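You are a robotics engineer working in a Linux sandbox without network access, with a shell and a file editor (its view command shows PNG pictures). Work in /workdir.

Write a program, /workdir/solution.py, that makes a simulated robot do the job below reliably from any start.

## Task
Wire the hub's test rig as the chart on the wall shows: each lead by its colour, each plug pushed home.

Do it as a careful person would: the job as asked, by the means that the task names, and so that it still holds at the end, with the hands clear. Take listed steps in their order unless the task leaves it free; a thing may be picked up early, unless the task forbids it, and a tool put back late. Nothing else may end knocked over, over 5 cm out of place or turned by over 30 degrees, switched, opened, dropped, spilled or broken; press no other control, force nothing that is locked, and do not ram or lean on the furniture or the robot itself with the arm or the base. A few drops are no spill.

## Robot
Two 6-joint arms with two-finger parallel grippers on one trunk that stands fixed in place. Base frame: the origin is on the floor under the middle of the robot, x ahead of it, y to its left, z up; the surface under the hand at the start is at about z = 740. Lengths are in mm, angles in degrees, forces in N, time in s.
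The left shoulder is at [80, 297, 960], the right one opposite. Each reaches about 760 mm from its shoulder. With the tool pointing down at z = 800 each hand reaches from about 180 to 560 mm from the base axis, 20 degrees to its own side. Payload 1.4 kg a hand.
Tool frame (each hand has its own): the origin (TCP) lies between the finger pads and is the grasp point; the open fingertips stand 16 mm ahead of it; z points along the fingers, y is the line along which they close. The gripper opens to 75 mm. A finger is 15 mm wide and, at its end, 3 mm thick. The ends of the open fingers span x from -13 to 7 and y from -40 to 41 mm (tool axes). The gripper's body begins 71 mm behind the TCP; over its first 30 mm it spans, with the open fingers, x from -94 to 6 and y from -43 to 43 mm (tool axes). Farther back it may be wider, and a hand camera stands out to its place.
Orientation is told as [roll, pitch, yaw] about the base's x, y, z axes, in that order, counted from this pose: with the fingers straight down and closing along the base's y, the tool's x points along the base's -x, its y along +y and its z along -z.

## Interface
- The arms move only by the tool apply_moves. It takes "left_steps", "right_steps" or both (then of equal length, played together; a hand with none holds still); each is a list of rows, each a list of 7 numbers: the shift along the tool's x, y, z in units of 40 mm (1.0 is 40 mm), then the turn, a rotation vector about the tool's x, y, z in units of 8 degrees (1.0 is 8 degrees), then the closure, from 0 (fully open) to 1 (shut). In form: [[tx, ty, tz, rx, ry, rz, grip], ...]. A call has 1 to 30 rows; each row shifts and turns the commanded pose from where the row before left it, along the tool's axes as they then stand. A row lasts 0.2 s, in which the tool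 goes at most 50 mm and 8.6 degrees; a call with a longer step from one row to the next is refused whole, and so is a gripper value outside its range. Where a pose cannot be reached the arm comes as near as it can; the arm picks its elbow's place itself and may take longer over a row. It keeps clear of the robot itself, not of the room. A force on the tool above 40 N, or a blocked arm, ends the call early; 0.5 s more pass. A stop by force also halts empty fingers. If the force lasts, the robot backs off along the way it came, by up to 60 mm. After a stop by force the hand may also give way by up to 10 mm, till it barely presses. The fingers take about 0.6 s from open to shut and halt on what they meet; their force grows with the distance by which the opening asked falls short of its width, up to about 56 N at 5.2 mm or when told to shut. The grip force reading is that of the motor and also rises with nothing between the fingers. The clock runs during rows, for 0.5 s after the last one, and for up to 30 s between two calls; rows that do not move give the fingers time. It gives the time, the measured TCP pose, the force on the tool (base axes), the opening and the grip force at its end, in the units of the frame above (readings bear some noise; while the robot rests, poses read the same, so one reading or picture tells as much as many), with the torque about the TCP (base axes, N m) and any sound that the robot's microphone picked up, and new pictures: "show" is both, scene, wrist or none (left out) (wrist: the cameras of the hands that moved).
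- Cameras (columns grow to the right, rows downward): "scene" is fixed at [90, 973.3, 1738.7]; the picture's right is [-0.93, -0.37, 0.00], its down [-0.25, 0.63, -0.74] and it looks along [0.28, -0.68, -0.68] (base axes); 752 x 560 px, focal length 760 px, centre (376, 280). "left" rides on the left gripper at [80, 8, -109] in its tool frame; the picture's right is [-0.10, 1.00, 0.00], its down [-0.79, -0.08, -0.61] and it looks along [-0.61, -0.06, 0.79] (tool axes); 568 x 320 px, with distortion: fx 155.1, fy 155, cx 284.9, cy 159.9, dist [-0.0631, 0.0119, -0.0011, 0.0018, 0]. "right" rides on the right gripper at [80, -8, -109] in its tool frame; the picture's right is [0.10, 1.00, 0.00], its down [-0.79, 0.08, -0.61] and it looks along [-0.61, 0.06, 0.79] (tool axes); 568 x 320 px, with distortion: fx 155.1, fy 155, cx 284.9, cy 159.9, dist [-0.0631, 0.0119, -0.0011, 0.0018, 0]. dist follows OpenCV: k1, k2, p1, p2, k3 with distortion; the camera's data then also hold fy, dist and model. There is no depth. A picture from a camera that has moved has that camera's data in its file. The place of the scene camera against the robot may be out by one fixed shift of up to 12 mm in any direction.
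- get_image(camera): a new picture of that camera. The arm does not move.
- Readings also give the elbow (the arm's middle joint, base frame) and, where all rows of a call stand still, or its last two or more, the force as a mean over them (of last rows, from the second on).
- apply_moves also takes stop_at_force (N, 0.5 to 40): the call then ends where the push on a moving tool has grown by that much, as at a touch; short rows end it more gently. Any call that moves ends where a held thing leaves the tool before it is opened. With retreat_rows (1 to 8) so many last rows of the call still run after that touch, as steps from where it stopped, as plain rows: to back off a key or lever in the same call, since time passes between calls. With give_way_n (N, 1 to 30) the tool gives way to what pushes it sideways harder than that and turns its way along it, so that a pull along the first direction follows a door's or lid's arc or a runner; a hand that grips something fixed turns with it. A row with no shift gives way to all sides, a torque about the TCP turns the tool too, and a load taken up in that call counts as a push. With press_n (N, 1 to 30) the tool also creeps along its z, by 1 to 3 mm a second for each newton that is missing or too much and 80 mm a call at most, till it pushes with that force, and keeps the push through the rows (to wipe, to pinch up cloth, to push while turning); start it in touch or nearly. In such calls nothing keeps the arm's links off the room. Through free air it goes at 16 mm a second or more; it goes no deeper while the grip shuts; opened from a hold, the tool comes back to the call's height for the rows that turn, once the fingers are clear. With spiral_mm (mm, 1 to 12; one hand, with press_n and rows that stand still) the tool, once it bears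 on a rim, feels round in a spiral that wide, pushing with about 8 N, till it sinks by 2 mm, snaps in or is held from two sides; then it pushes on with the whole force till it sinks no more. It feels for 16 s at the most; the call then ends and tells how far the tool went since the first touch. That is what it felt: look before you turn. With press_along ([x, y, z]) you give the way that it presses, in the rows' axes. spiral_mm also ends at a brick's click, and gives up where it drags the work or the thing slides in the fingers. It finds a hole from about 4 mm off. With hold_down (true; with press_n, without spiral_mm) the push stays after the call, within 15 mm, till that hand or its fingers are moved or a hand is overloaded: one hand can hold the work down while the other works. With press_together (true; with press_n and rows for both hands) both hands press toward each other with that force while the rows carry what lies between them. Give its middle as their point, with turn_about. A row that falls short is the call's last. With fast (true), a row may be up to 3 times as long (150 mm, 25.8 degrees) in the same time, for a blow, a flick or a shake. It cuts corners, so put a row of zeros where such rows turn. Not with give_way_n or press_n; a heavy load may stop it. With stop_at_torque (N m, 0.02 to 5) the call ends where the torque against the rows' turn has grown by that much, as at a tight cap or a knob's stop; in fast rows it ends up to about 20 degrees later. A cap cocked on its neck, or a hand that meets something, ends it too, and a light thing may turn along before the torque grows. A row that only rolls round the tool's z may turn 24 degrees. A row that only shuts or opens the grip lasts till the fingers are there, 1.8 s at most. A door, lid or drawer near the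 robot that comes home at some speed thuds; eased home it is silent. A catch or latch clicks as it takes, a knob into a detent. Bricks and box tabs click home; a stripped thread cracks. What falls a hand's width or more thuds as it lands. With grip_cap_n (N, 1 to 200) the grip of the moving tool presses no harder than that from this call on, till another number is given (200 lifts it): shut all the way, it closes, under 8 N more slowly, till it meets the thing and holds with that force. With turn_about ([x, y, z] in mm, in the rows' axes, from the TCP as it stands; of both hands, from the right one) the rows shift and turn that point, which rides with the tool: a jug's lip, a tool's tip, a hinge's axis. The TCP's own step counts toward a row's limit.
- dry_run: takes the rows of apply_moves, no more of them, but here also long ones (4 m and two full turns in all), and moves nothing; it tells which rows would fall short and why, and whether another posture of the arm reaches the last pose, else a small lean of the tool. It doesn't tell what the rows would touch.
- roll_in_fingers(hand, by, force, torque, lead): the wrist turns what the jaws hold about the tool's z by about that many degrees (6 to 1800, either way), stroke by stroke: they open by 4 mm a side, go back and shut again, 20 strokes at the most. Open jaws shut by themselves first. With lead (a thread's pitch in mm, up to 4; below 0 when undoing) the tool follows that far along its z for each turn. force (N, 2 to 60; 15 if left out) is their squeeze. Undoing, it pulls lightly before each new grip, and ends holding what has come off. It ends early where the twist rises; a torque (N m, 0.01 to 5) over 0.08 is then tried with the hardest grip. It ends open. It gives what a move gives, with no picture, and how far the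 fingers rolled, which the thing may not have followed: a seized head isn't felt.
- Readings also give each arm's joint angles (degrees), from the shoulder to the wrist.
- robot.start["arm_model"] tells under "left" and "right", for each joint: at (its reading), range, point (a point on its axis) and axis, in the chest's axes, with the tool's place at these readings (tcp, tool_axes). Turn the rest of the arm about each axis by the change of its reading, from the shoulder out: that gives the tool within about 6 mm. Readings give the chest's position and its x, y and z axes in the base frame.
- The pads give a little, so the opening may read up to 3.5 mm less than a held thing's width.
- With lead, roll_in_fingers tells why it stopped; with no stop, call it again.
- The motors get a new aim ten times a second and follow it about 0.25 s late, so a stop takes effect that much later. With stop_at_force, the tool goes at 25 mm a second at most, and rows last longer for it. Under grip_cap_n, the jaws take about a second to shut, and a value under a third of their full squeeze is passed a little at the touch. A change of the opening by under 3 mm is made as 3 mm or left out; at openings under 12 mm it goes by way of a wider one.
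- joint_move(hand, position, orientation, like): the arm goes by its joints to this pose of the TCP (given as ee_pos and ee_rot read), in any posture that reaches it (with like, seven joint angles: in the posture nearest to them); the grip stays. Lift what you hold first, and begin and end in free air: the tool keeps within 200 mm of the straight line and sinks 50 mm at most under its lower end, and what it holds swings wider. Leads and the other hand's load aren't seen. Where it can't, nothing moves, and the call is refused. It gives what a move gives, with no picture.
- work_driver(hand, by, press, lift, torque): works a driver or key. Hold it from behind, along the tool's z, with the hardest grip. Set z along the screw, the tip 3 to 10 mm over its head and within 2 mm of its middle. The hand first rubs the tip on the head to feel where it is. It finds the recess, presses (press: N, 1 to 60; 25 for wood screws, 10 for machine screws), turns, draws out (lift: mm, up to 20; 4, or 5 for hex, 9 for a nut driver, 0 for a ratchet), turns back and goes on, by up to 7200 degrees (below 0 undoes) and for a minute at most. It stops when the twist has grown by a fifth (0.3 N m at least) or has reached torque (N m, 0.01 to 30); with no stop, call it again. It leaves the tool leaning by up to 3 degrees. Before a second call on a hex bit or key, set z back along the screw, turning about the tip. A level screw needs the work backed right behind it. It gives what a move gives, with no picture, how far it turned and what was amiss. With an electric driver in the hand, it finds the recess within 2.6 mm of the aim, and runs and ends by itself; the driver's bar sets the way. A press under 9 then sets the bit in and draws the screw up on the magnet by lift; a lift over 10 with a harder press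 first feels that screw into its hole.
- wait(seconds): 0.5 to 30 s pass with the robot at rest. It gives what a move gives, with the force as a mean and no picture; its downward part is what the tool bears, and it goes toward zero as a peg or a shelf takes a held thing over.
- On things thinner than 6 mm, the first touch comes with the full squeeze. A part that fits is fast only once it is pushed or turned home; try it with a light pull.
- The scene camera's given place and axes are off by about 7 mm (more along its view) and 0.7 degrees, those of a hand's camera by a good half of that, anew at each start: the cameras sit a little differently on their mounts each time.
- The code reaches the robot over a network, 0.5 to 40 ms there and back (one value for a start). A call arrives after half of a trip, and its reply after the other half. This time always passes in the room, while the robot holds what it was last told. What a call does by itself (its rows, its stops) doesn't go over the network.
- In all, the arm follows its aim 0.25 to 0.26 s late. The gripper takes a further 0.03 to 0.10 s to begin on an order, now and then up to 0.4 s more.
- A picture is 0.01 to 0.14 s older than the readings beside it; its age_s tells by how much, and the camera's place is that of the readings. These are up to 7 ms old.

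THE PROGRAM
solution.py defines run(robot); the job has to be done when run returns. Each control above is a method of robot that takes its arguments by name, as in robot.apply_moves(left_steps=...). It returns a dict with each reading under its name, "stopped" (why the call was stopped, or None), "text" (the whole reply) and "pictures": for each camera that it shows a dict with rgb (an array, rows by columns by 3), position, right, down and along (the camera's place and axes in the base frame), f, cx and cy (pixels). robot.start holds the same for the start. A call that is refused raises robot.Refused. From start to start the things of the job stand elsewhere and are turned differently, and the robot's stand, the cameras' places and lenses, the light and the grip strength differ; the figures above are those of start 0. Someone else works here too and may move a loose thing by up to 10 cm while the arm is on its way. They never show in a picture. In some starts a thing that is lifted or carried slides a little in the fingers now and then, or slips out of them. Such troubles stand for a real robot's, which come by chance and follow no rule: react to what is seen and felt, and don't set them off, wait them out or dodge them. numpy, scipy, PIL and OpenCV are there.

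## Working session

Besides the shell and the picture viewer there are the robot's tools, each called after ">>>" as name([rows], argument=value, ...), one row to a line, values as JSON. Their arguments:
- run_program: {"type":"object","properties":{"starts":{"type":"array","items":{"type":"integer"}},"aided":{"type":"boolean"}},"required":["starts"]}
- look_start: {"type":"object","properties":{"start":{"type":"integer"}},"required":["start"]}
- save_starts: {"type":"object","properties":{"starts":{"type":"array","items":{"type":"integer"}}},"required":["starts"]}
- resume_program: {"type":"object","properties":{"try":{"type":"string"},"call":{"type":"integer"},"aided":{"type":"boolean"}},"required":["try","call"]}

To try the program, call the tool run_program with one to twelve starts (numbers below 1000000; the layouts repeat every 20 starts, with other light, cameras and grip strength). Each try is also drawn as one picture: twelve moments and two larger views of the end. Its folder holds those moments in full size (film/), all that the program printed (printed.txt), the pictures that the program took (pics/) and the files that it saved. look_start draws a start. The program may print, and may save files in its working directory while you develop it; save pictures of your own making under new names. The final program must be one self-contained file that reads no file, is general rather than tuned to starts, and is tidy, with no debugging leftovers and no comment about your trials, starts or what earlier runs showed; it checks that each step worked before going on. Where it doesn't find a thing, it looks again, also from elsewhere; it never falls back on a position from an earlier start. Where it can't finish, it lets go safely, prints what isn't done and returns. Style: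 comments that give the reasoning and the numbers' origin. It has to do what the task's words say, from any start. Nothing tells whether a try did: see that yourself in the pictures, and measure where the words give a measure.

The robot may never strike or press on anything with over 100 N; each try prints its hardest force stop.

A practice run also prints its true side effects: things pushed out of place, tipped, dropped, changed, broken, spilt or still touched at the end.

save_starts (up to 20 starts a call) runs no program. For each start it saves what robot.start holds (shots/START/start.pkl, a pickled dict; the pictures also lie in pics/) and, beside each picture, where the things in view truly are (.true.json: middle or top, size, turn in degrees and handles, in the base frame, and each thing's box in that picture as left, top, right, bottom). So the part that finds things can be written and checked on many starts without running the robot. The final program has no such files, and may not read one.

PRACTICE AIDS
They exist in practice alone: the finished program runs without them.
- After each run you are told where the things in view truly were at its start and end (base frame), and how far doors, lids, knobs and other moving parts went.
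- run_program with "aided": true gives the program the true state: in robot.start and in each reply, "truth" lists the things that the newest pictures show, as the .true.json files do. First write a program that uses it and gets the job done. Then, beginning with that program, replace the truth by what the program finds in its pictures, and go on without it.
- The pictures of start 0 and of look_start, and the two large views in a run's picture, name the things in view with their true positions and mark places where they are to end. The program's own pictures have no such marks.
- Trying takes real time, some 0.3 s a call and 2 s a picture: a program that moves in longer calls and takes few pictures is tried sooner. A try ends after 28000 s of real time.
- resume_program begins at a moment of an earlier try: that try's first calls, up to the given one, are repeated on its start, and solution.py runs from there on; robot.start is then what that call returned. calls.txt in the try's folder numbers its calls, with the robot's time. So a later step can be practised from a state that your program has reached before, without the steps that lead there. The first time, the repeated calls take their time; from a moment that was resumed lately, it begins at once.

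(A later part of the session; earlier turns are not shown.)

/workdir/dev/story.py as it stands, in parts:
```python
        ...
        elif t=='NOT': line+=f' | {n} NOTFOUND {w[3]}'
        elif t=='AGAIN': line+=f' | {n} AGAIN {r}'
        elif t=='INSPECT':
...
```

>>> run_program(starts=[44,45,54,55,42,46,77,59,51,48,53,47], aided=true)

```text
start 44: the program ran to its end; ended at 1407 s after 1200 calls; force stops 0; side effects: none; picture: runs/030_start44/film.png
truly, at the start (base frame, mm): black test lead middle [325.0, 337.0, 742.0]; black round plug middle [418.0, 361.0, 745.0], turned -88.0 degrees; black round plug middle [419.0, 321.0, 745.0], turned -88.0 degrees; orange test lead middle [273.0, 168.0, 744.0]; orange network plug middle [354.0, 223.0, 746.0], turned -65.0 degrees; orange network plug middle [369.0, 186.0, 746.0], turned -68.0 degrees; grey test lead middle [318.0, 139.0, 742.0]; grey wide plug middle [428.0, 136.0, 744.0], turned -102.0 degrees; grey narrow plug middle [418.0, 97.0, 743.0], turned -101.0 degrees; white test lead middle [336.0, 40.0, 742.0]; white round plug middle [432.0, 50.0, 745.0], turned -96.0 degrees; white round plug middle [427.0, 11.0, 745.0], turned -96.0 degrees; green test lead middle [332.0, -56.0, 742.0]; green wide plug middle [440.0, -31.0, 744.0], turned -88.0 degrees; green narrow plug middle [440.0, -71.0, 743.0], turned -88.0 degrees; red test lead middle [386.0, -162.0, 742.0]
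truly, at the end (base frame, mm): black test lead middle [455.0, 224.0, 767.0]; black round plug middle [528.0, 241.0, 788.0], turned -90.0 degrees; black round plug middle [528.0, 142.0, 788.0], turned -91.0 degrees; orange test lead middle [448.0, 276.0, 767.0]; orange network plug middle [529.0, 337.0, 788.0], turned -90.0 degrees; orange network plug middle [529.0, 277.0, 788.0], turned -90.0 degrees; grey test lead middle [455.0, 101.0, 770.0]; grey wide plug middle [527.0, 205.0, 788.0], turned -90.0 degrees; grey narrow plug middle [526.0, 5.0, 788.0], turned -90.0 degrees; white test lead middle [437.0, 71.0, 770.0]; white round plug middle [528.0, 101.0, 788.0], turned -91.0 degrees; white round plug middle [528.0, 35.0, 788.0], turned -90.0 degrees; green test lead middle [427.0, -126.0, 765.0]; green wide plug middle [527.0, -55.0, 788.0], turned -90.0 degrees; green narrow plug middle [526.0, -196.0, 788.0], turned -90.0 degrees; red test lead middle [443.0, -146.0, 765.0]

start 45: the program ran to its end; ended at 785 s after 713 calls; force stops 0; side effects: none; picture: runs/030_start45/film.png
truly, at the start (base frame, mm): black test lead middle [258.0, 302.0, 742.0]; black round plug middle [341.0, 351.0, 745.0], turned -72.0 degrees; black round plug middle [353.0, 313.0, 745.0], turned -72.0 degrees; orange test lead middle [388.0, 300.0, 754.0]; orange network plug middle [474.0, 270.0, 746.0], turned -125.0 degrees; orange network plug middle [451.0, 237.0, 746.0], turned -125.0 degrees; grey test lead middle [372.0, 209.0, 742.0]; grey wide plug middle [480.0, 186.0, 744.0], turned -113.0 degrees; grey narrow plug middle [463.0, 150.0, 743.0], turned -113.0 degrees; white test lead middle [335.0, 80.0, 742.0]; white round plug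 middle [430.0, 99.0, 745.0], turned -91.0 degrees; white round plug middle [429.0, 59.0, 745.0], turned -91.0 degrees; green test lead middle [342.0, -60.0, 743.0]; green wide plug middle [439.0, -3.0, 744.0], turned -68.0 degrees; green narrow plug middle [449.0, -44.0, 744.0], turned -68.0 degrees; red test lead middle [386.0, -98.0, 742.0]
truly, at the end (base frame, mm): black test lead middle [438.0, 241.0, 769.0]; black round plug middle [528.0, 291.0, 788.0], turned -90.0 degrees; black round plug middle [528.0, 191.0, 788.0], turned -90.0 degrees; orange test lead middle [442.0, 354.0, 785.0]; orange network plug middle [530.0, 387.0, 788.0], turned -90.0 degrees; orange network plug middle [529.0, 327.0, 788.0], turned -90.0 degrees; grey test lead middle [435.0, 156.0, 765.0]; grey wide plug middle [528.0, 255.0, 788.0], turned -90.0 degrees; grey narrow plug middle [526.0, 55.0, 788.0], turned -90.0 degrees; white test lead middle [441.0, 119.0, 773.0]; white round plug middle [528.0, 85.0, 788.0], turned -91.0 degrees; white round plug middle [528.0, 151.0, 788.0], turned -90.0 degrees; green test lead middle [427.0, -76.0, 765.0]; green wide plug middle [528.0, -5.0, 788.0], turned -90.0 degrees; green narrow plug middle [526.0, -146.0, 788.0], turned -90.0 degrees; red test lead middle [474.0, -88.0, 774.0]

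start 54: the program ran to its end; ended at 883 s after 796 calls; force stops 0; side effects: none; picture: runs/030_start54/film.png
truly, at the start (base frame, mm): black test lead middle [361.0, 314.0, 742.0]; black round plug middle [455.0, 334.0, 745.0], turned -90.0 degrees; black round plug middle [455.0, 294.0, 745.0], turned -90.0 degrees; orange test lead middle [328.0, 238.0, 742.0]; orange network plug middle [426.0, 230.0, 746.0], turned -107.0 degrees; orange network plug middle [414.0, 191.0, 746.0], turned -107.0 degrees; grey test lead middle [335.0, 166.0, 742.0]; grey wide plug middle [443.0, 141.0, 744.0], turned -113.0 degrees; grey narrow plug middle [426.0, 105.0, 743.0], turned -113.0 degrees; white test lead middle [390.0, 88.0, 742.0]; white round plug middle [487.0, 82.0, 745.0], turned -114.0 degrees; white round plug middle [471.0, 46.0, 745.0], turned -114.0 degrees; green test lead middle [394.0, -63.0, 742.0]; green wide plug middle [502.0, -36.0, 744.0], turned -86.0 degrees; green narrow plug middle [503.0, -76.0, 743.0], turned -86.0 degrees; red test lead middle [327.0, -207.0, 742.0]
truly, at the end (base frame, mm): black test lead middle [453.0, 193.0, 771.0]; black round plug middle [528.0, 141.0, 788.0], turned -90.0 degrees; black round plug middle [528.0, 241.0, 788.0], turned -90.0 degrees; orange test lead middle [437.0, 308.0, 769.0]; orange network plug middle [529.0, 337.0, 788.0], turned -90.0 degrees; orange network plug middle [529.0, 277.0, 788.0], turned -91.0 degrees; grey test lead middle [435.0, 113.0, 765.0]; grey wide plug middle [527.0, 205.0, 788.0], turned -90.0 degrees; grey narrow plug middle [526.0, 5.0, 788.0], turned -90.0 degrees; white test lead middle [438.0, 58.0, 769.0]; white round plug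 middle [528.0, 101.0, 788.0], turned -90.0 degrees; white round plug middle [528.0, 36.0, 788.0], turned -91.0 degrees; green test lead middle [426.0, -126.0, 767.0]; green wide plug middle [528.0, -55.0, 788.0], turned -90.0 degrees; green narrow plug middle [526.0, -196.0, 788.0], turned -90.0 degrees; red test lead middle [443.0, -147.0, 764.0]

start 55: the program ran to its end; ended at 1014 s after 914 calls; force stops 0; side effects: none; picture: runs/030_start55/film.png
truly, at the start (base frame, mm): black test lead middle [343.0, 422.0, 742.0]; black round plug middle [430.0, 381.0, 745.0], turned -128.0 degrees; black round plug middle [405.0, 350.0, 745.0], turned -128.0 degrees; orange test lead middle [236.0, 310.0, 742.0]; orange network plug middle [328.0, 277.0, 746.0], turned -122.0 degrees; orange network plug middle [306.0, 243.0, 746.0], turned -122.0 degrees; grey test lead middle [269.0, 197.0, 742.0]; grey wide plug middle [379.0, 206.0, 744.0], turned -96.0 degrees; grey narrow plug middle [373.0, 166.0, 743.0], turned -98.0 degrees; white test lead middle [349.0, 128.0, 742.0]; white round plug middle [441.0, 99.0, 745.0], turned -120.0 degrees; white round plug middle [420.0, 65.0, 745.0], turned -120.0 degrees; green test lead middle [267.0, 46.0, 742.0]; green wide plug middle [372.0, 12.0, 744.0], turned -118.0 degrees; green narrow plug middle [352.0, -23.0, 743.0], turned -118.0 degrees; red test lead middle [332.0, -64.0, 742.0]
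truly, at the end (base frame, mm): black test lead middle [390.0, 235.0, 769.0]; black round plug middle [478.0, 291.0, 788.0], turned -90.0 degrees; black round plug middle [478.0, 191.0, 788.0], turned -90.0 degrees; orange test lead middle [387.0, 357.0, 769.0]; orange network plug middle [479.0, 387.0, 788.0], turned -90.0 degrees; orange network plug middle [479.0, 327.0, 788.0], turned -90.0 degrees; grey test lead middle [385.0, 158.0, 763.0]; grey wide plug middle [477.0, 255.0, 788.0], turned -90.0 degrees; grey narrow plug middle [476.0, 55.0, 787.0], turned -90.0 degrees; white test lead middle [387.0, 118.0, 768.0]; white round plug middle [478.0, 151.0, 788.0], turned -89.0 degrees; white round plug middle [478.0, 85.0, 788.0], turned -90.0 degrees; green test lead middle [376.0, -76.0, 766.0]; green wide plug middle [478.0, -5.0, 788.0], turned -90.0 degrees; green narrow plug middle [476.0, -146.0, 788.0], turned -90.0 degrees; red test lead middle [393.0, -96.0, 766.0]
The right arm goes on from its measured pose: it found no way there; nothing moved
The left arm goes on from its measured pose: it found no way there; nothing moved

start 42: the program ran to its end; ended at 841 s after 733 calls; force stops 0; side effects: none; picture: runs/030_start42/film.png
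truly, at the start (base frame, mm): black test lead middle [264.0, 164.0, 742.0]; black round plug middle [342.0, 221.0, 745.0], turned -66.0 degrees; black round plug middle [358.0, 185.0, 745.0], turned -66.0 degrees; orange test lead middle [363.0, 92.0, 742.0]; orange network plug middle [446.0, 144.0, 746.0], turned -70.0 degrees; orange network plug middle [460.0, 106.0, 746.0], turned -70.0 degrees; grey test lead middle [306.0, 20.0, 743.0]; grey wide plug middle [414.0, 41.0, 744.0], turned -89.0 degrees; grey narrow plug middle [413.0, 1.0, 744.0], turned -90.0 degrees; white test lead middle [384.0, 5.0, 742.0]; white round plug middle [480.0, 7.0, 745.0], turned -101.0 degrees; white round plug middle [473.0, -32.0, 745.0], turned -101.0 degrees; green test lead middle [359.0, -171.0, 742.0]; green wide plug middle [462.0, -125.0, 744.0], turned -75.0 degrees; green narrow plug middle [466.0, -166.0, 743.0], turned -74.0 degrees; red test lead middle [306.0, -232.0, 742.0]
truly, at the end (base frame, mm): black test lead middle [438.0, 91.0, 769.0]; black round plug middle [528.0, 141.0, 788.0], turned -90.0 degrees; black round plug middle [528.0, 41.0, 788.0], turned -90.0 degrees; orange test lead middle [437.0, 207.0, 769.0]; orange network plug middle [530.0, 237.0, 788.0], turned -90.0 degrees; orange network plug middle [530.0, 177.0, 788.0], turned -90.0 degrees; grey test lead middle [437.0, 11.0, 766.0]; grey wide plug middle [528.0, 105.0, 788.0], turned -90.0 degrees; grey narrow plug middle [526.0, -95.0, 788.0], turned -90.0 degrees; white test lead middle [443.0, -34.0, 775.0]; white round plug middle [528.0, 1.0, 788.0], turned 90.0 degrees; white round plug middle [528.0, -65.0, 788.0], turned 90.0 degrees; green test lead middle [426.0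, -226.0, 766.0]; green wide plug middle [528.0, -155.0, 788.0], turned -90.0 degrees; green narrow plug middle [526.0, -296.0, 788.0], turned -90.0 degrees; red test lead middle [444.0, -247.0, 766.0]

start 46: the program ran to its end; ended at 746 s after 660 calls; force stops 0; side effects: none; picture: runs/030_start46/film.png
truly, at the start (base frame, mm): black test lead middle [354.0, 292.0, 742.0]; black round plug middle [449.0, 305.0, 745.0], turned -95.0 degrees; black round plug middle [446.0, 265.0, 745.0], turned -95.0 degrees; orange test lead middle [329.0, 177.0, 742.0]; orange network plug middle [427.0, 183.0, 746.0], turned -99.0 degrees; orange network plug middle [421.0, 143.0, 746.0], turned -99.0 degrees; grey test lead middle [308.0, 78.0, 743.0]; grey wide plug middle [419.0, 97.0, 744.0], turned -93.0 degrees; grey narrow plug middle [412.0, 66.0, 744.0], turned -83.0 degrees; white test lead middle [390.0, 62.0, 742.0]; white round plug middle [488.0, 69.0, 745.0], turned -100.0 degrees; white round plug middle [479.0, 30.0, 745.0], turned -96.0 degrees; green test lead middle [327.0, -155.0, 742.0]; green wide plug middle [415.0, -87.0, 744.0], turned -62.0 degrees; green narrow plug middle [431.0, -123.0, 743.0], turned -66.0 degrees; red test lead middle [386.0, -206.0, 742.0]
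truly, at the end (base frame, mm): black test lead middle [447.0, 139.0, 780.0]; black round plug middle [528.0, 91.0, 788.0], turned -91.0 degrees; black round plug middle [528.0, 191.0, 788.0], turned -90.0 degrees; orange test lead middle [437.0, 257.0, 769.0]; orange network plug middle [529.0, 287.0, 788.0], turned -90.0 degrees; orange network plug middle [530.0, 227.0, 788.0], turned -90.0 degrees; grey test lead middle [435.0, 60.0, 771.0]; grey wide plug middle [528.0, 155.0, 788.0], turned -90.0 degrees; grey narrow plug middle [526.0, -45.0, 788.0], turned -90.0 degrees; white test lead middle [443.0, 19.0, 771.0]; white round plug middle [528.0, 51.0, 788.0], turned 89.0 degrees; white round plug middle [528.0, -15.0, 788.0], turned 91.0 degrees; green test lead middle [426.0, -176.0, 766.0]; green wide plug middle [528.0, -105.0, 788.0], turned -90.0 degrees; green narrow plug middle [526.0, -246.0, 788.0], turned -90.0 degrees; red test lead middle [443.0, -198.0, 766.0]

start 77: the program ran to its end; ended at 1517 s after 1297 calls; force stops 2, the hardest at 40 N; side effects: none; picture: runs/030_start77/film.png
truly, at the start (base frame, mm): black test lead middle [291.0, 236.0, 742.0]; black round plug middle [385.0, 255.0, 745.0], turned -91.0 degrees; black round plug middle [384.0, 215.0, 745.0], turned -91.0 degrees; orange test lead middle [332.0, 163.0, 742.0]; orange network plug middle [435.0, 179.0, 746.0], turned -88.0 degrees; orange network plug middle [418.0, 131.0, 746.0], turned -92.0 degrees; grey test lead middle [327.0, 98.0, 742.0]; grey wide plug middle [437.0, 94.0, 744.0], turned -101.0 degrees; grey narrow plug middle [428.0, 55.0, 743.0], turned -106.0 degrees; white test lead middle [398.0, 28.0, 742.0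]; white round plug middle [490.0, -3.0, 745.0], turned -122.0 degrees; white round plug middle [469.0, -37.0, 745.0], turned -121.0 degrees; green test lead middle [313.0, -117.0, 742.0]; green wide plug middle [419.0, -87.0, 744.0], turned -84.0 degrees; green narrow plug middle [422.0, -127.0, 743.0], turned -84.0 degrees; red test lead middle [405.0, -155.0, 742.0]
truly, at the end (base frame, mm): black test lead middle [450.0, 150.0, 770.0]; black round plug middle [527.0, 91.0, 788.0], turned -90.0 degrees; black round plug middle [528.0, 191.0, 788.0], turned -91.0 degrees; orange test lead middle [437.0, 257.0, 769.0]; orange network plug middle [530.0, 287.0, 788.0], turned -90.0 degrees; orange network plug middle [529.0, 227.0, 788.0], turned -90.0 degrees; grey test lead middle [435.0, 56.0, 762.0]; grey wide plug middle [527.0, 155.0, 788.0], turned -89.0 degrees; grey narrow plug middle [526.0, -45.0, 787.0], turned -90.0 degrees; white test lead middle [437.0, 20.0, 769.0]; white round plug middle [528.0, 51.0, 788.0], turned -90.0 degrees; white round plug middle [528.0, -14.0, 788.0], turned -93.0 degrees; green test lead middle [429.0, -196.0, 766.0]; green wide plug middle [527.0, -105.0, 788.0], turned -89.0 degrees; green narrow plug middle [525.0, -247.0, 787.0], turned -89.0 degrees; red test lead middle [450.0, -200.0, 766.0]
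The right arm goes on from its measured pose: it found no way there; nothing moved
Not done: the purple lead is not in hub 4.
Not done: the purple lead is not in tester B.
Not done: the blue lead is not in hub 3.
Not done: the blue lead is not in tester D.

start 59: the program ran to its end; ended at 1086 s after 931 calls; force stops 0; side effects: none; picture: runs/030_start59/film.png
truly, at the start (base frame, mm): black test lead middle [404.0, 271.0, 743.0]; black round plug middle [482.0, 326.0, 745.0], turned -67.0 degrees; black round plug middle [498.0, 289.0, 745.0], turned -66.0 degrees; orange test lead middle [369.0, 249.0, 743.0]; orange network plug middle [465.0, 232.0, 746.0], turned -115.0 degrees; orange network plug middle [449.0, 194.0, 746.0], turned -110.0 degrees; grey test lead middle [279.0, 67.0, 742.0]; grey wide plug middle [370.0, 130.0, 744.0], turned -66.0 degrees; grey narrow plug middle [385.0, 92.0, 743.0], turned -66.0 degrees; white test lead middle [410.0, 90.0, 742.0]; white round plug middle [495.0, 130.0, 745.0], turned -111.0 degrees; white round plug middle [481.0, 93.0, 745.0], turned -111.0 degrees; green test lead middle [304.0, -97.0, 742.0]; green wide plug middle [392.0, -31.0, 744.0], turned -63.0 degrees; green narrow plug middle [409.0, -67.0, 743.0], turned -64.0 degrees; red test lead middle [373.0, -80.0, 744.0]
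truly, at the end (base frame, mm): black test lead middle [443.0, 184.0, 775.0]; black round plug middle [528.0, 241.0, 788.0], turned -89.0 degrees; black round plug middle [528.0, 141.0, 788.0], turned 90.0 degrees; orange test lead middle [437.0, 307.0, 769.0]; orange network plug middle [529.0, 337.0, 788.0], turned -90.0 degrees; orange network plug middle [529.0, 277.0, 788.0], turned -90.0 degrees; grey test lead middle [435.0, 106.0, 765.0]; grey wide plug middle [527.0, 205.0, 788.0], turned -90.0 degrees; grey narrow plug middle [526.0, 5.0, 788.0], turned -90.0 degrees; white test lead middle [462.0, 24.0, 775.0]; white round plug middle [528.0, 101.0, 788.0], turned -90.0 degrees; white round plug middle [528.0, 35.0, 788.0], turned -90.0 degrees; green test lead middle [426.0, -125.0, 766.0]; green wide plug middle [528.0, -55.0, 788.0], turned -90.0 degrees; green narrow plug middle [526.0, -196.0, 788.0], turned -90.0 degrees; red test lead middle [443.0, -143.0, 765.0]

start 51: the program ran to its end; ended at 1448 s after 1245 calls; force stops 0; side effects: none; picture: runs/030_start51/film.png
truly, at the start (base frame, mm): black test lead middle [293.0, 185.0, 744.0]; black round plug middle [360.0, 253.0, 745.0], turned 141.0 degrees; black round plug middle [367.0, 235.0, 746.0], turned 117.0 degrees; orange test lead middle [271.0, 156.0, 743.0]; orange network plug middle [357.0, 184.0, 746.0], turned -89.0 degrees; orange network plug middle [373.0, 156.0, 746.0], turned -84.0 degrees; grey test lead middle [297.0, 80.0, 742.0]; grey wide plug middle [404.0, 106.0, 744.0], turned -87.0 degrees; grey narrow plug middle [405.0, 66.0, 743.0], turned -87.0 degrees; white test lead middle [322.0, 9.0, 742.0]; white round plug middle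 [418.0, 9.0, 745.0], turned -102.0 degrees; white round plug middle [409.0, -30.0, 745.0], turned -102.0 degrees; green test lead middle [250.0, -135.0, 743.0]; green wide plug middle [344.0, -77.0, 744.0], turned -69.0 degrees; green narrow plug middle [357.0, -114.0, 743.0], turned -69.0 degrees; red test lead middle [261.0, -150.0, 744.0]
truly, at the end (base frame, mm): black test lead middle [397.0, 150.0, 778.0]; black round plug middle [478.0, 91.0, 788.0], turned -90.0 degrees; black round plug middle [478.0, 191.0, 788.0], turned 89.0 degrees; orange network plug middle [479.0, 227.0, 788.0], turned -90.0 degrees; grey test lead middle [385.0, 55.0, 766.0]; grey wide plug middle [478.0, 155.0, 788.0], turned -90.0 degrees; grey narrow plug middle [476.0, -45.0, 788.0], turned -90.0 degrees; white test lead middle [387.0, 19.0, 770.0]; white round plug middle [478.0, 51.0, 788.0], turned -90.0 degrees; white round plug middle [478.0, -14.0, 788.0], turned -92.0 degrees; green test lead middle [386.0, -187.0, 771.0]; green wide plug middle [477.0, -105.0, 788.0], turned -90.0 degrees; green narrow plug middle [476.0, -246.0, 788.0], turned 90.0 degrees; red test lead middle [394.0, -194.0, 763.0]; red wide plug middle [478.0, -75.0, 788.0], turned -90.0 degrees; red narrow plug middle [476.0, -318.0, 788.0], turned -90.0 degrees

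start 48: the program ran to its end; ended at 996 s after 880 calls; force stops 1, the hardest at 40 N; side effects: none; picture: runs/030_start48/film.png
truly, at the start (base frame, mm): black test lead middle [357.0, 243.0, 742.0]; black round plug middle [452.0, 262.0, 745.0], turned -90.0 degrees; black round plug middle [449.0, 222.0, 745.0], turned -90.0 degrees; orange test lead middle [258.0, 224.0, 744.0]; orange network plug middle [354.0, 212.0, 748.0], turned -110.0 degrees; orange network plug middle [345.0, 184.0, 746.0], turned -101.0 degrees; grey test lead middle [337.0, 134.0, 742.0]; grey wide plug middle [447.0, 144.0, 744.0], turned -96.0 degrees; grey narrow plug middle [441.0, 104.0, 743.0], turned -96.0 degrees; white test lead middle [347.0, 21.0, 742.0]; white round plug middle [443.0, 28.0, 745.0], turned -98.0 degrees; white round plug middle [438.0, -11.0, 745.0], turned -98.0 degrees; green test lead middle [290.0, -67.0, 742.0]; green wide plug middle [400.0, -57.0, 744.0], turned -95.0 degrees; green narrow plug middle [395.0, -97.0, 743.0], turned -95.0 degrees; red test lead middle [252.0, -211.0, 745.0]
truly, at the end (base frame, mm): black test lead middle [388.0, 192.0, 769.0]; black round plug middle [478.0, 241.0, 788.0], turned -91.0 degrees; black round plug middle [478.0, 141.0, 788.0], turned -90.0 degrees; orange test lead middle [387.0, 307.0, 769.0]; orange network plug middle [479.0, 337.0, 788.0], turned -90.0 degrees; orange network plug middle [479.0, 277.0, 788.0], turned -90.0 degrees; grey test lead middle [385.0, 107.0, 765.0]; grey wide plug middle [477.0, 205.0, 788.0], turned -90.0 degrees; grey narrow plug middle [476.0, 5.0, 788.0], turned -90.0 degrees; white test lead middle [387.0, 69.0, 768.0];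 white round plug middle [478.0, 101.0, 788.0], turned -90.0 degrees; white round plug middle [478.0, 35.0, 788.0], turned -90.0 degrees; green test lead middle [376.0, -129.0, 765.0]; green wide plug middle [478.0, -55.0, 788.0], turned -90.0 degrees; green narrow plug middle [476.0, -196.0, 788.0], turned -90.0 degrees; red test lead middle [418.0, -150.0, 770.0]

start 53: the program ran to its end; ended at 1016 s after 886 calls; force stops 0; side effects: none; picture: runs/030_start53/film.png
truly, at the start (base frame, mm): black test lead middle [311.0, 242.0, 746.0]; black round plug middle [346.0, 325.0, 745.0], turned 160.0 degrees; black round plug middle [386.0, 299.0, 745.0], turned 125.0 degrees; orange test lead middle [339.0, 246.0, 753.0]; orange network plug middle [432.0, 252.0, 747.0], turned -102.0 degrees; orange network plug middle [432.0, 217.0, 747.0], turned -25.0 degrees; grey test lead middle [314.0, 176.0, 743.0]; grey wide plug middle [420.0, 151.0, 744.0], turned -113.0 degrees; grey narrow plug middle [405.0, 115.0, 743.0], turned -114.0 degrees; white test lead middle [300.0, 22.0, 742.0]; white round plug middle [394.0, 40.0, 745.0], turned -91.0 degrees; white round plug middle [393.0, 0.0, 745.0], turned -91.0 degrees; green test lead middle [381.0, -99.0, 742.0]; green wide plug middle [469.0, -32.0, 744.0], turned -61.0 degrees; green narrow plug middle [486.0, -68.0, 743.0], turned -64.0 degrees; red test lead middle [379.0, -135.0, 743.0]
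truly, at the end (base frame, mm): black test lead middle [505.0, 156.0, 780.0]; black round plug middle [528.0, 141.0, 788.0], turned -90.0 degrees; black round plug middle [528.0, 241.0, 789.0], turned -92.0 degrees; orange test lead middle [443.0, 308.0, 769.0]; orange network plug middle [530.0, 337.0, 788.0], turned 90.0 degrees; orange network plug middle [529.0, 277.0, 787.0], turned 90.0 degrees; grey test lead middle [437.0, 104.0, 761.0]; grey wide plug middle [527.0, 205.0, 788.0], turned -90.0 degrees; grey narrow plug middle [526.0, 5.0, 788.0], turned -90.0 degrees; white test lead middle [437.0, 68.0, 769.0]; white round plug middle [528.0, 101.0, 788.0], turned -89.0 degrees; white round plug middle [528.0, 35.0, 788.0], turned -90.0 degrees; green test lead middle [426.0, -126.0, 766.0]; green wide plug middle [528.0, -55.0, 788.0], turned -90.0 degrees; green narrow plug middle [526.0, -196.0, 788.0], turned -90.0 degrees; red test lead middle [443.0, -147.0, 764.0]

start 47: the program ran to its end; ended at 1598 s after 1432 calls; force stops 1, the hardest at 40 N; side effects: none; picture: runs/030_start47/film.png
truly, at the start (base frame, mm): black test lead middle [291.0, 172.0, 743.0]; black round plug middle [364.0, 233.0, 745.0], turned -62.0 degrees; black round plug middle [384.0, 199.0, 745.0], turned -62.0 degrees; orange test lead middle [287.0, 135.0, 743.0]; orange network plug middle [388.0, 132.0, 746.0], turned -98.0 degrees; orange network plug middle [370.0, 95.0, 746.0], turned -101.0 degrees; grey test lead middle [318.0, 0.0, 745.0]; grey wide plug middle [417.0, 43.0, 744.0], turned -81.0 degrees; grey narrow plug middle [429.0, 5.0, 744.0], turned -80.0 degrees; white test lead middle [327.0, -18.0, 743.0]; white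 round plug middle [417.0, -45.0, 745.0], turned -119.0 degrees; white round plug middle [403.0, -79.0, 745.0], turned -116.0 degrees; green test lead middle [315.0, -133.0, 742.0]; green wide plug middle [425.0, -125.0, 744.0], turned -97.0 degrees; green narrow plug middle [419.0, -165.0, 743.0], turned -97.0 degrees; red test lead middle [390.0, -209.0, 742.0]
truly, at the end (base frame, mm): black test lead middle [436.0, 92.0, 782.0]; black round plug middle [528.0, 141.0, 788.0], turned -90.0 degrees; black round plug middle [528.0, 42.0, 788.0], turned -91.0 degrees; orange test lead middle [437.0, 206.0, 768.0]; orange network plug middle [529.0, 237.0, 788.0], turned -90.0 degrees; orange network plug middle [529.0, 177.0, 788.0], turned -90.0 degrees; grey test lead middle [446.0, 12.0, 768.0]; grey wide plug middle [527.0, 105.0, 788.0], turned -90.0 degrees; grey narrow plug middle [526.0, -95.0, 788.0], turned -90.0 degrees; white test lead middle [444.0, -23.0, 768.0]; white round plug middle [528.0, -65.0, 788.0], turned -90.0 degrees; white round plug middle [528.0, 2.0, 788.0], turned -91.0 degrees; green test lead middle [428.0, -231.0, 764.0]; green wide plug middle [528.0, -155.0, 788.0], turned -90.0 degrees; green narrow plug middle [526.0, -296.0, 788.0], turned -90.0 degrees; red test lead middle [442.0, -245.0, 772.0]
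```

```bash
cd /workdir/dev && python3 story.py 030 44 | cut -c1-420; python3 dist.py 030
```

```text
== 44
42 hub3/ (-39,-565,-7) ROOM:red11 R c1.1 g11.0 >(-50,-653,-6)
55 hub3/ (-39,-564,-4) ROOM:red41 R c1.3 g14.7 >(-50,-620,-4)
68 tA/ (-86,-407,3) ROOM:red16 R[-13/25] c0.9 g11.0 >(-106,-393,3)
81 hub1/ (-33,-485,-3) R g14.7 tpP! DONE@102
104 tC (-35,-527,-30) R g11.0 tpP! DONE@126
125 tA/ (-106,-393,8) R g11.0 tpP! DONE@151
145 hub2 (-89,-363,48) R g14.7 tpP! DONE@178
170 hub4/ (-129,-583,-5) R c1.4 g14.7 t FAIL(g14.7) w6 >(-65,-464,0)^
204 hub4 (-58,-462,3) R g14.7 t tpP! DONE@252
244 tB (-131,-614,-62) R g11.3 t tpP! DONE@288
285 tD (-90,-628,-85) R~ <286  the arm was blocked (> HIGH
306 tD (-91,-627,-84) R c1.4 HIGH
316 hub3/ (-89,-629,-83) R[-44/25] c1.6~ g1.6 >(-65,-498,-20)^
331 hub3/ (-65,-508,-6)
333 LIFT (-164 10 False 1.00 [-220.58 -469.65    3.39]) (26 22) g0.9 LAND ([-120.   -579.5    21.07] [-108.66 -706.21  -21.07]) [-275.19 -614.5   -26.31]
352 hub3/ (-123,-600,5) R g14.7 tpP! DONE@423
374 tD (-110,-633,-67) R g11.3 tp tpP! DONE@459
407 netLAN/ (-176,-109,26) L g12.7 tp tpP! DONE@498
443 pcLAN (-160,-149,-84) L g12.9 tpP! DONE@525
465 sup5V/ (-96,-288,-6) ROOM:grey27 L[-13/25] c1.0 g8.5 >(-50,-351,-6)
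478 hubHOST/ (-108,-243,-11) L g11.0 t tpP! DONE@586
527 pcUSB (-99,-199,31) L g14.7 tpP! DONE@609
549 sup5V/ (-39,-346,-24) L[-128/25] c1.5 g0.0 >(-157,-294,-24)
564 sup5V/ (-155,-285,-24) L g8.3 tpP! DONE@659
596 hub5V (-159,-338,-83) L g8.5 tpP! DONE@689
632 pc12V (-110,23,3)
634 LIFT (-188 25 False 0.61 [-279.85   -8.51   95.52]) (27) g0.0 LAND ([-110. -130.    0.]) [-281.46 -152.78  -21.  ]
653 pc12V/ (-111,-187,-13)
655 LIFT (-116 25 False 0.96 [-221.61 -155.12  -19.21]) (22 21) g0.0 LAND ([-110.   -106.     -1.34] [-114.22 -134.74    1.34]) [-231.99  -96.49  -30.28] <673 reach>
681 pc12V/ (-110,-188,-13)
683 LIFT (-128 10 False 0.97 [-233.59 -154.97  -16.39]) (23 21) g0.7 LAND ([-110.   -106.     -0.94] [-114.32 -134.92    0.94]) [-240.57 -100.57  -30.57]
716 pc12V (-133,-132,-18) L g8.3 tpP! DONE@837
746 sup12V (-62,-17,92) L[-80/25] c1.5 HIGH
756 sup12V (-61,-12,100) L[-104/10r] c1.6 HIGH
768 sup12V (-61,-12,99) L[-13/25] c3.0 g8.5h3 >(-95,-82,20)^ | 813 NOTFOUND black
819 PULL pc12VTrue8.30 w6 tpP! DONE@967
846 sup12V (-239,-248,-171) L[-13/10r] c0.9 g8.5 >(-170,-184,-85)
859 sup12V (-184,-187,-132) L[-13/25r] c0.9 g8.5 >(-140,-160,-85)
872 sup12V (-151,-181,-115) L[-13/25r] c1.1 g8.5 >(-95,-136,-85)
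885 sup12V (-106,-178,-97) L c0.6 g8.5 tpP! DONE@1059P | 929 AGAIN tester D False 0.24P | 938 AGAIN tester C False 0.07P | 947 AGAIN tester B False 1.13P | 956 AGAIN tester A False 0.24P | 965 AGAIN hub 4 False 0.19P | 974 AGAIN hub 3 False 0.07P | 983 AGAIN hub 2 False 0.09P | 992 AGAIN hub 1 False 1.17P | 1001 AGAIN hub HOST False 0.29P | 1011 AGAIN hub 5 V False 0.25P | 1020 AGAIN supply 5 V False 0.33P | 1029 AGA
030_start44 network LAN 439 774down(0,0,-2) 776down(0,1,-2) 778ok ... 
030_start44 computer USB 545 762down(0,0,-4) 764down(0,0,-5) 766hove(-2,1,-2) 828far(-2,0,-2) 893far(-1,-3,0) 895stan(-2,-3,0) 900touc(-1,-5,0) ... 1198ok
030_start44 computer 12 V 738 750down(-1,0,-2) 752down(-1,0,-3) 754ok 762down(-1,0,-2) 764down(-1,0,-3) 766ok ... 
030_start51 tester A 202 237lay(-1,-5,0) 805down(-1,-4,-6) 807shut(-2,-4,-8) 810abov(-6,-11,-42) 965far(-132,-12,-39) 987down(-132,-14,-39) 991hove(-134,-15,-39) ... 1075back(-13,-3,-5)
030_start53 computer USB 440 559down(0,0,-3) 561down(0,0,-4) 563sear(-1,0,-2) 574hove(-1,-1,-2) 601shut(-1,-1,-1) 838shut(-1,0,-1) 840ok ... 
030_start54 hub HOST 434 474down(0,0,-2) 476ok ... 
030_start55 hub HOST 411 443down(0,1,-2) 445down(0,0,-2) 449ok 826down(0,1,-2) 830shut(0,0,-2) 832ok ... 
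030_start59 tester C 96 194down(0,0,-2) 196ok ... 
```

```bash
cd /workdir/dev && python3 story.py 030 77 | cut -c1-420
```

```text
== 77
42 hub3/ (-73,-526,17) ROOM:red17 R[-13/25] c1.1 g11.1 >(-50,-646,10)
59 hub3/ (-71,-526,15) ROOM:red52 R[-13/25] c1.4 g14.7 >(-64,-603,15)
72 tA/ (-105,-412,6) ROOM:red8 R[-13/25] c1.2 g11.1 >(-120,-405,6)
85 tC/ (-32,-424,-3) R g11.1 t tpP! DONE@110
115 hub1 (-47,-403,29) R g15.0 tpP! DONE@133
137 tA/ (-121,-405,8) R g11.1 t tpP! DONE@166
168 hub2 (-110,-367,55) R g14.7 tpP! DONE@198
198 hub4/ (-125,-556,27) R g14.7 tpP! DONE@226
222 tB (-115,-598,-59) R[-80/25] c1.4 g0.0 >(-125,-581,-59)
235 tB (-124,-579,-54) R c1.3 g11.1 t FAIL(g11.1) w6 >(-80,-641,0)^
258 tB (-61,-647,-32) R[-68/25] c1.3~ g0.6 >(-99,-625,-30)
271 tB (-94,-617,-28) R c0.8~ g11.1 tp tp <299  the force on the tool>P!L DONE@322
306 hub3/ (-65,-599,65) R c0.8~ g0.0
318 hub3/ (-98,-657,-81) R g14.7 tpP! DONE@370
344 tD (-119,-569,-156) R[-13/25r] c2.6~ g0.0h6
360 tD (-119,-571,-152) R[-13/25r] c4.0~ g11.4 >(-110,-641,-85)^
377 tD (-108,-612,-121) R[-13/25r] c1.1~ <383  the held thing left t> g11.4 >(-80,-665,-85)
393 tD (-82,-642,-114) R~ g11.7 t tp tp t tp tp t FAIL(g6.0) w6 >(-65,-701,0)^
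485 tD (-95,-679,-41) R~ g12.6
499 PULL hub3True14.70 w6 tpP! DONE@588
529 tD (-156,-589,-11) R~ g6.0 >(-95,-701,-10)
580 tD (-216,-648,-57) R g5.7 >(-140,-641,-20)^
607 tD (-198,-712,-83) R c0.7~ g6.0 >(-170,-641,-20)^
634 tD (-232,-691,-91) R c0.7~ g12.6
646 tD (-239,-688,-94) R[-44/25r] c1.2~ g3.9 >(-140,-581,-20)
665 tD (-202,-609,-72) R c0.9 g11.1 tpP! DONE@804
690 netLAN/ (-95,-108,2) L g12.9 tpP! DONE@830
711 pcLAN (-109,-159,-51) L g12.9 tpP! DONE@854
733 sup5V/ (-39,-297,-32) ROOM:grey11 L[-13/25] c0.9 g8.4 >(-78,-373,-32)
748 sup5V/ (-37,-296,-20) ROOM:grey50 L[-13/25] c0.9 g8.4 >(-64,-345,-20)
761 hubHOST/ (-99,-236,-17) R g11.1 t tpP! DONE@929
804 pcUSB (-91,-188,49) L g14.7 tpP! DONE@961
829 sup5V/ (-61,-348,-30) L g8.4 tpP! DONE@985
852 hub5V (-73,-374,-51) L g8.7 tpP! DONE@1014
881 sup12V/ (-143,-72,-1)
883 LIFT (-92 10 False 1.14 [-234.6   -70.22   -1.06]) (18 18) g1.8 LAND ([-110.   -138.     -1.06] [-109.9   -98.82   -2.11]) [-204.75 -135.94  -30.57]
902 sup12V/ (-93,-164,-28) L g8.4 tp <924  the force on the tool>P!L DONE@1074
931 pc12V (-137,-118,120) L[-13/25r] c0.9~ g8.4 >(-95,-96,55)
946 pc12V (-103,-98,92) L[-13/25r] c0.9~ g8.7h3 >(-65,-84,55)
961 pc12V (-68,-86,66) L g8.4 t tpPPP!L DONE@1168 | 1017 GONE hub 4 | 1017 GONE tester B
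1025 hub4 (-123,-496,78)
1029 LIFT (-92 25 True 2.49 [-120.4  -585.18  119.76]) (21) g1.5 LAND ([-110.  -646.5    0. ]) [-197.8  -669.11  -21.  ]
1045 hub4/ (-93,-621,-50) R c1.2 HIGH
1055 hub4/ (-85,-621,-44) R[-80/25] c1.8 g1.5 >(-152,-601,-44)
1070 hub4/ (-117,-604,-40) R c0.8 HIGH
1080 hub4/ (-114,-605,-43) R[-68/25] c1.8 HIGH
1092 hub4/ (-117,-609,-47) R[-104/25] c1.9 g1.2 >(-156,-599,-47)
1109 hub4/ (-149,-594,-52) R c1.7 HIGH
1125 tB/ (-193,-637,-4) R <1131 reach> g0.0 <1135 reach>
1143 tB/ (-197,-616,12) R~ <1144 reach> <1147 reach> <1150 reach> HIGH <1153 reach> <1156 reach>
1162 tB/ (-197,-616,12)
1164 LIFT (-104 25 False 1.19 [-270.04 -676.18   78.46]) (13 17) g0.0 LAND ([-160.   -390.5    12.46] [ -96.89 -370.52  -49.24]) [-234.58 -457.55  -30.28]
1197 hub4 (-134,-596,-49) R c1.3 g14.1 tp tp tp tp tp tp tp FAIL(g14.1) w6 >(-95,-380,0)^ | 1296 GONE hub 3 | 1296 GONE tester D END 12 1514.10
```

```bash
cd /workdir/dev && sed -i "s/elif t=='AGAIN': line+=f' | {n} AGAIN {r}'/elif t=='AGAIN': line=line.rstrip('P')+('.' if w[-2]=='False' and float(w[-1])<1.5 else f' | {n} AGAIN {short(r)} ')\n        elif t=='SOUND' and 'snap' not in r: line+=f' [{n} {r[-28:]}]'/" story.py && python3 story.py 030 51 47 | cut -c1-330; grep -h SOUND ../runs/030_*/out.txt | cut -d' ' -f3- | sort | uniq -c
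```

```text
== 51
42 hub4/ (-52,-551,2) ROOM:red11 R[-13/25] c1.0 g11.0 >(-50,-647,2)
55 hub4/ (-52,-551,2) ROOM:red42 R[-13/25] c1.0 g14.6 >(-50,-614,2)
68 tC/ (-125,-496,-16) R[-13/25] c1.0 g11.0 >(-80,-566,-16)
81 hub1/ (-85,-461,-15) R g14.8 tpP! DONE@98
103 tC (-83,-570,-50) R g11.0 tpP! DONE@126
132 tA/ (-141,-467,64)
134 LIFT (-188 25 True 0.71 [-176.53 -560.5   228.94]) (27 27) g0.0 LAND ([-130.   -350.5   -15.21] [ -63.24 -341.05   15.21]) [-227.21 -334.01  -21.  ]
157 tA/ (-105,-409,10) R g5.9 >(-95,-383,10)
170 tA/ (-95,-389,9) R g5.9 >(-65,-363,9)
183 tA/ (-63,-364,9) R g11.0 tpP! DONE@228
206 hub2 (-36,-456,71) R[-13/25] c3.2 g7.4 >(-125,-392,20)^
221 hub2 (-116,-391,81) R~ g7.4 >(-95,-344,20)^
242 hub2 (-103,-331,28) R~ g14.6 t t tpP! DONE@326
280 hub4/ (-47,-617,-5) R g14.8 tpP! DONE@351
302 tB (-55,-649,-47) R g11.0 tpP! DONE@378
326 hub3/ (-76,-675,-14) R g14.6 tpP! DONE@403
349 tD (-98,-694,-72) R g11.0 tp tpP! DONE@436
379 netLAN/ (-122,-103,2) L g12.7 tpP! DONE@463
402 pcLAN (-105,-139,-43) L g12.7 tpP! DONE@488
424 sup5V/ (-60,-281,-12) ROOM:grey13 L[-13/25] c0.9 g8.4 >(-78,-369,-12)
437 sup5V/ (-59,-280,-3) ROOM:grey50 L[-13/25] c0.9 g8.6 >(-57,-343,-3)
450 hubHOST/ (-71,-220,3) R g11.0 tpP! DONE@546
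475 pcUSB (-74,-176,41) L g14.6 tpP! DONE@574
496 sup5V/ (-58,-350,-17) L g8.2 tpP! DONE@596
516 hub5V (-78,-376,-52) L g8.6 tpP! DONE@622
546 pc12V (-172,-32,-159)
550 LIFT (-56 25 True 3.60 [-119.47  -22.4  -198.45]) (5) g8.6 L[-44/25r] c4.2 g8.4
568 sup12V/ (-120,-20,-11)
572 LIFT (-92 -5 False 1.43 [-206.38    0.65   24.  ]) (23 25) g1.3h2 LAND ([-124.18 -148.05  -20.68] [-120.    -82.     20.68]) [-205.1  -112.94  -32.  ]
603 pc12V (-126,-134,-30) L g8.4 t FAIL(g8.2) w6 >(-80,-96,0)^
631 sup12V/ (-79,-165,-18)
633 LIFT (-104 10 False 1.07 [-179.34 -139.5    -8.79]) (20 21) g1.9 LAND ([-100.   -138.      0.16] [-118.47  -79.06   -0.16]) [-202.23 -144.65  -26.31]
654 sup12V/ (-103,-160,-7) L~ g8.7 tpP! DONE@788
687 pc12V (-176,-129,105) L[-44/25r] c1.3 g4.2
697 pc12V (-176,-128,104) L[-56/25r] c1.6 g1.9 >(-110,-96,55)
712 pc12V (-135,-92,106) L[-13/25r] c1.0 g8.6 >(-80,-96,55)
725 pc12V (-90,-92,85) L[-13/25] c0.9 g8.6 >(-95,-132,20)
738 pc12V (-109,-120,69) L g8.7 tpP! DONE@888... | 807 AGAIN tAMISSED0.00  [808 apply_moves 'pop']............ | 949 NOTFOUND green
956 PULL hub2True14.60 [957 apply_moves 'pop'] w6 tpP! DONE@1144
981 tA (-133,-544,5) R[-56/-5] c2.0~ HIGH
993 tA (-134,-548,-5) R[-116/10] c1.5~ g1.7 >(-136,-549,-6)?
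1008 tA (-142,-553,-5) R[-80/-5] c1.5~ g1.5 >(-142,-553,-5)?
1023 tA (-147,-558,-8) R[-68/-5] c1.5 g1.7 >(-147,-558,-8)?
1038 tA (-147,-566,-17) R[-13/10] c1.3 g11.2 >(-110,-629,-17)^
1051 tA (-112,-632,-28) R g11.0 t tp tpP! DONE@1259................ END 16 1445.50
== 47
42 hub1/ (-30,-472,-21) R g14.9 tpP! DONE@60
68 tC (-44,-510,-29) R g11.2 tpP! DONE@83
90 tA/ (-107,-403,-6) R g11.2 tpP! DONE@109
112 hub2 (-105,-358,57) R g14.9 tpP! DONE@136
136 hub4/ (-138,-554,20) R g14.9 tpP! DONE@161
157 tB (-97,-615,-38) R g11.2 t t tpP! DONE@199
197 hub3/ (-107,-672,-60) R g14.9 t tpP! DONE@233
229 tD (-154,-658,-82) R g11.2 tp tpP! DONE@267
261 netLAN/ (-141,-107,-8) L g12.9 tpP! DONE@293
282 pcLAN (-157,-156,-69) L g12.9 tpP! DONE@318
305 sup5V/ (-112,-289,-29) ROOM:grey25 R[-13/25] c0.9 g8.6 >(-78,-366,-29)
319 hubHOST/ (-94,-229,44) R g11.2 tpP! DONE@370
342 pcUSB (-111,-187,51) L g14.9 tpP! DONE@400
366 sup5V/ (-89,-341,-29) R c0.6 g8.6 tpP! DONE@431
396 hub5V (-138,-335,-110) R[-13/25r] c1.0~ g8.6 >(-95,-362,-55)
411 hub5V (-94,-359,-72) R[-13/25] c1.0 g8.6 >(-65,-350,-20)
424 hub5V (-71,-358,-50) R g8.2 tpP! DONE@499
448 sup12V/ (-124,-8,89)
450 LIFT (-188 25 True 0.62 [-183.76 -165.4   149.04]) (27 27) g2.0 LAND ([-117.51 -138.82   10.71] [-110.   -106.    -10.71]) [-281.36 -104.16  -30.28]
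469 sup12V/ (-128,-132,9) L g8.6 tpP! DONE@561
495 pc12V (-119,-66,57) L g8.2 t tpP! DONE@591. | 553 AGAIN tCMISSED0.00 .............. | 717 NOTFOUND red
724 PULL hub1True14.90 w6 [726 apply_moves 'pop'] w11 [728 apply_moves 'pop'] tp tp tp tp tpPP!L DONE@891
789 tC (-152,-476,-1) R[-56/25] c1.3~ g1.7 >(-204,-469,-1)
802 tC (-203,-487,-21) R[-13/25] c0.9 g11.2 >(-110,-629,-20)^
815 tC (-110,-634,-26) R g11.2 tpP! DONE@947.............. | 988 AGAIN tCMISSED0.00 . | 1029 NOTFOUND red
1036 PULL hub1True14.90 [1037 apply_moves 'pop'] w6 [1039 apply_moves 'pop'] tp tp tp tp tp tp tp FAIL(g14.9) w6 >(-80,-362,0)^
1138 hub1 (-86,-368,-33) R~ g14.9 tp tpPP!L DONE@1312
1210 tC (-188,-493,-13) R <1215  the force on the tool> g12.2 <1218 reach>
1222 tC (-187,-492,-15) R[-44/25] c1.2 g0.7 >(-206,-487,-15)
1235 tC (-210,-499,-28) R[-13/25] c1.0 g11.2 >(-155,-593,-20)
1248 tC (-155,-599,-26) R g11.2 tpP! DONE@1414................ END 16 1595.50
     12 apply_moves 'pop'
    200 apply_moves 'snap'
```

```bash
cd /workdir/dev && cat seg.py full.py; python3 seg.py 030 47 545 556; python3 seg.py 030 47 980 990;  python3 seg.py 030 51 800 810; grep -h "AGAIN" ../runs/030_*/out.txt | awk '{print $(NF-1), $NF}' | sort -k2 -n | awk '{printf "%s%s ", substr($1,1,1), $2}'
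```

```text
from data import *
# seg.py batch start from to colour : log lines with the truth of the nearest plug
run=f'{sys.argv[1]}_start{sys.argv[2]}'; lo,hi=int(sys.argv[3]),int(sys.argv[4]); N={k['n']:k for k in notes(run)}
for l in open(f'/workdir/runs/{run}/out.txt'):
    w=l.split()
    if not w[0].isdigit() or not lo<=int(w[0])<=hi or w[1] in('miss','spots','pull'): continue
    k=N.get(int(w[0])); x=''
    if k and w[1] in('touch','probe','push','slid','shut'):
        tr=[t for t in k['truth'] or [] if 'plug' in t['name']]
        if tr:
            t=min(tr,key=lambda t:np.linalg.norm(C.carry(C.inverse(k['rig']),t['centre'])-k['tool'][:3,3])); x=f" | {t['name'].split()[0]} {t['centre']} {t['yaw']+90:.0f} {t.get('tilt')}"
    print(l.rstrip()[:170],x)
from data import *
# full.py batch scale cols start:n[:tag] ... : whole hand pictures, upright
sc=float(sys.argv[2]); ims=[]
for a in sys.argv[4:]:
    s,n,*t=a.split(':'); run=f'{sys.argv[1]}_start{s}'
    if '-' in n: V=views(run,t[0].split(',') if t else None,*map(int,n.split('-')))
    else: V=views(run,t[0].split(',') if t else None,int(n),int(n)+30)[:1]
    ims+=[label(cv2.resize(np.clip(v.rgb*150/np.percentile(v.grey,80),0,255)[::-1,::-1][70:,70:-70],None,fx=sc,fy=sc,interpolation=cv2.INTER_CUBIC),f'{s}:{v.n} {v.tag}') for v in V]
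save('a',grid(ims,int(sys.argv[3])))
549 down [ 0.53 -0.82  0.19] [-0.22 -4.22  2.12] [0.2 0.2 3.4] 
551 down [ 0.48 -0.63  0.18] [-0.24 -4.1   1.2 ] [-5.3  0.5  3.1] 
553 AGAIN tester C MISSED 0.00 
984 down [ 0.52 -1.08  0.29] [-0.08 -4.06  1.8 ] [-1.8 -0.2  4.6] 
986 down [ 0.46 -0.96  0.28] [ 0.01 -3.99  1.18] [-3.8 -1.1  3.5] 
988 AGAIN tester C MISSED 0.00 
800 push [4.82 0.76 0.03] rot [0.04 0.71 0.16] F [-7.7  0.   3.9] 11.00  | green [475.0, -251.0, 788.0] 16 91
800 AGAIN tester B False 0.13 
805 down [-0.27  0.06 -0.35] [-0.01 -0.21 -1.28] [-2.5 -0.2  4.2] 
807 AGAIN tester A MISSED 0.00 
808 SOUND apply_moves 'pop' 
F-0.08 F-0.04 M0.00 M0.00 M0.00 F0.01 F0.03 F0.06 F0.07 F0.07 F0.08 F0.08 F0.08 F0.08 F0.08 F0.09 F0.09 F0.09 F0.10 F0.10 F0.10 F0.11 F0.11 F0.12 F0.12 F0.13 F0.13 F0.13 F0.13 F0.13 F0.14 F0.14 F0.15 F0.16 F0.16 F0.17 F0.17 F0.17 F0.17 F0.17 F0.17 F0.18 F0.18 F0.18 F0.18 F0.18 F0.18 F0.19 F0.19 F0.19 F0.20 F0.21 F0.21 F0.21 F0.21 F0.21 F0.22 F0.22 F0.22 F0.22 F0.22 F0.22 F0.22 F0.22 F0.23 F0.23 F0.23 F0.23 F0.23 F0.23 F0.23 F0.23 F0.24 F0.24 F0.24 F0.24 F0.24 F0.24 F0.24 F0.24 F0.25 F0.25 F0.25 F0.25 F0.25 F0.25 F0.25 F0.25 F0.25 F0.25 F0.25 F0.25 F0.25 F0.25 F0.26 F0.26 F0.26 F0.26 F0.26 F0.26 F0.26 F0.26 F0.26 F0.26 F0.27 F0.27 F0.27 F0.27 F0.28 F0.28 F0.28 F0.28 F0.28 F0.28 F0.28 F0.28 F0.28 F0.28 F0.28 F0.29 F0.29 F0.29 F0.29 F0.29 F0.29 F0.30 F0.30 F0.30 F0.30 F0.30 F0.30 F0.31 F0.31 F0.31 F0.31 F0.31 F0.31 F0.31 F0.31 F0.32 F0.32 F0.32 F0.33 F0.33 F0.33 F0.33 F0.33 F0.33 F0.33 F0.33 F0.33 F0.33 F0.34 F0.34 F0.34 F0.34 F0.34 F0.35 F0.35 F0.36 F0.36 F0.36 F0.36 F0.36 F0.36 F0.37 F0.37 F0.37 F0.37 F0.38 F0.38 F0.39 F0.39 F0.39 F0.39 F0.39 F0.40 F0.40 F0.40 F0.40 F0.40 F0.40 F0.40 F0.41 F0.42 F0.42 F0.42 F0.42 F0.43 F0.43 F0.44 F0.44 F0.44 F0.45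 F0.45 F0.46 F0.46 F0.47 F0.47 F0.48 F0.49 F0.50 F0.50 F0.50 F0.51 F0.52 F0.52 F0.54 F0.54 F0.57 F0.57 F0.58 F0.58 F0.59 F0.70 F0.72 F0.73 F0.78 F0.82 F1.13 F1.14 F1.17 F1.24 F3.27 M25.10 M25.10 M25.10 M25.10 M25.10 
```

```bash
cd /workdir/dev && grep -E "AGAIN.*(25.10|3.27| 1\.[0-9]+$)" ../runs/030_*/out.txt; python3 full.py 030 1.3 3 47:547-553 51:200-204 51:237 51:803-807 | head
```

```text
../runs/030_start44/out.txt:947 AGAIN tester B False 1.13
../runs/030_start44/out.txt:992 AGAIN hub 1 False 1.17
../runs/030_start44/out.txt:1036 AGAIN computer USB MISSED 25.10
../runs/030_start44/out.txt:1088 AGAIN computer USB MISSED 25.10
../runs/030_start44/out.txt:1113 AGAIN computer USB MISSED 25.10
../runs/030_start44/out.txt:1138 AGAIN computer USB MISSED 25.10
../runs/030_start44/out.txt:1163 AGAIN computer USB MISSED 25.10
../runs/030_start44/out.txt:1192 AGAIN computer USB False 3.27
../runs/030_start45/out.txt:622 AGAIN hub 1 False 1.14
../runs/030_start53/out.txt:840 AGAIN computer USB False 1.24
```

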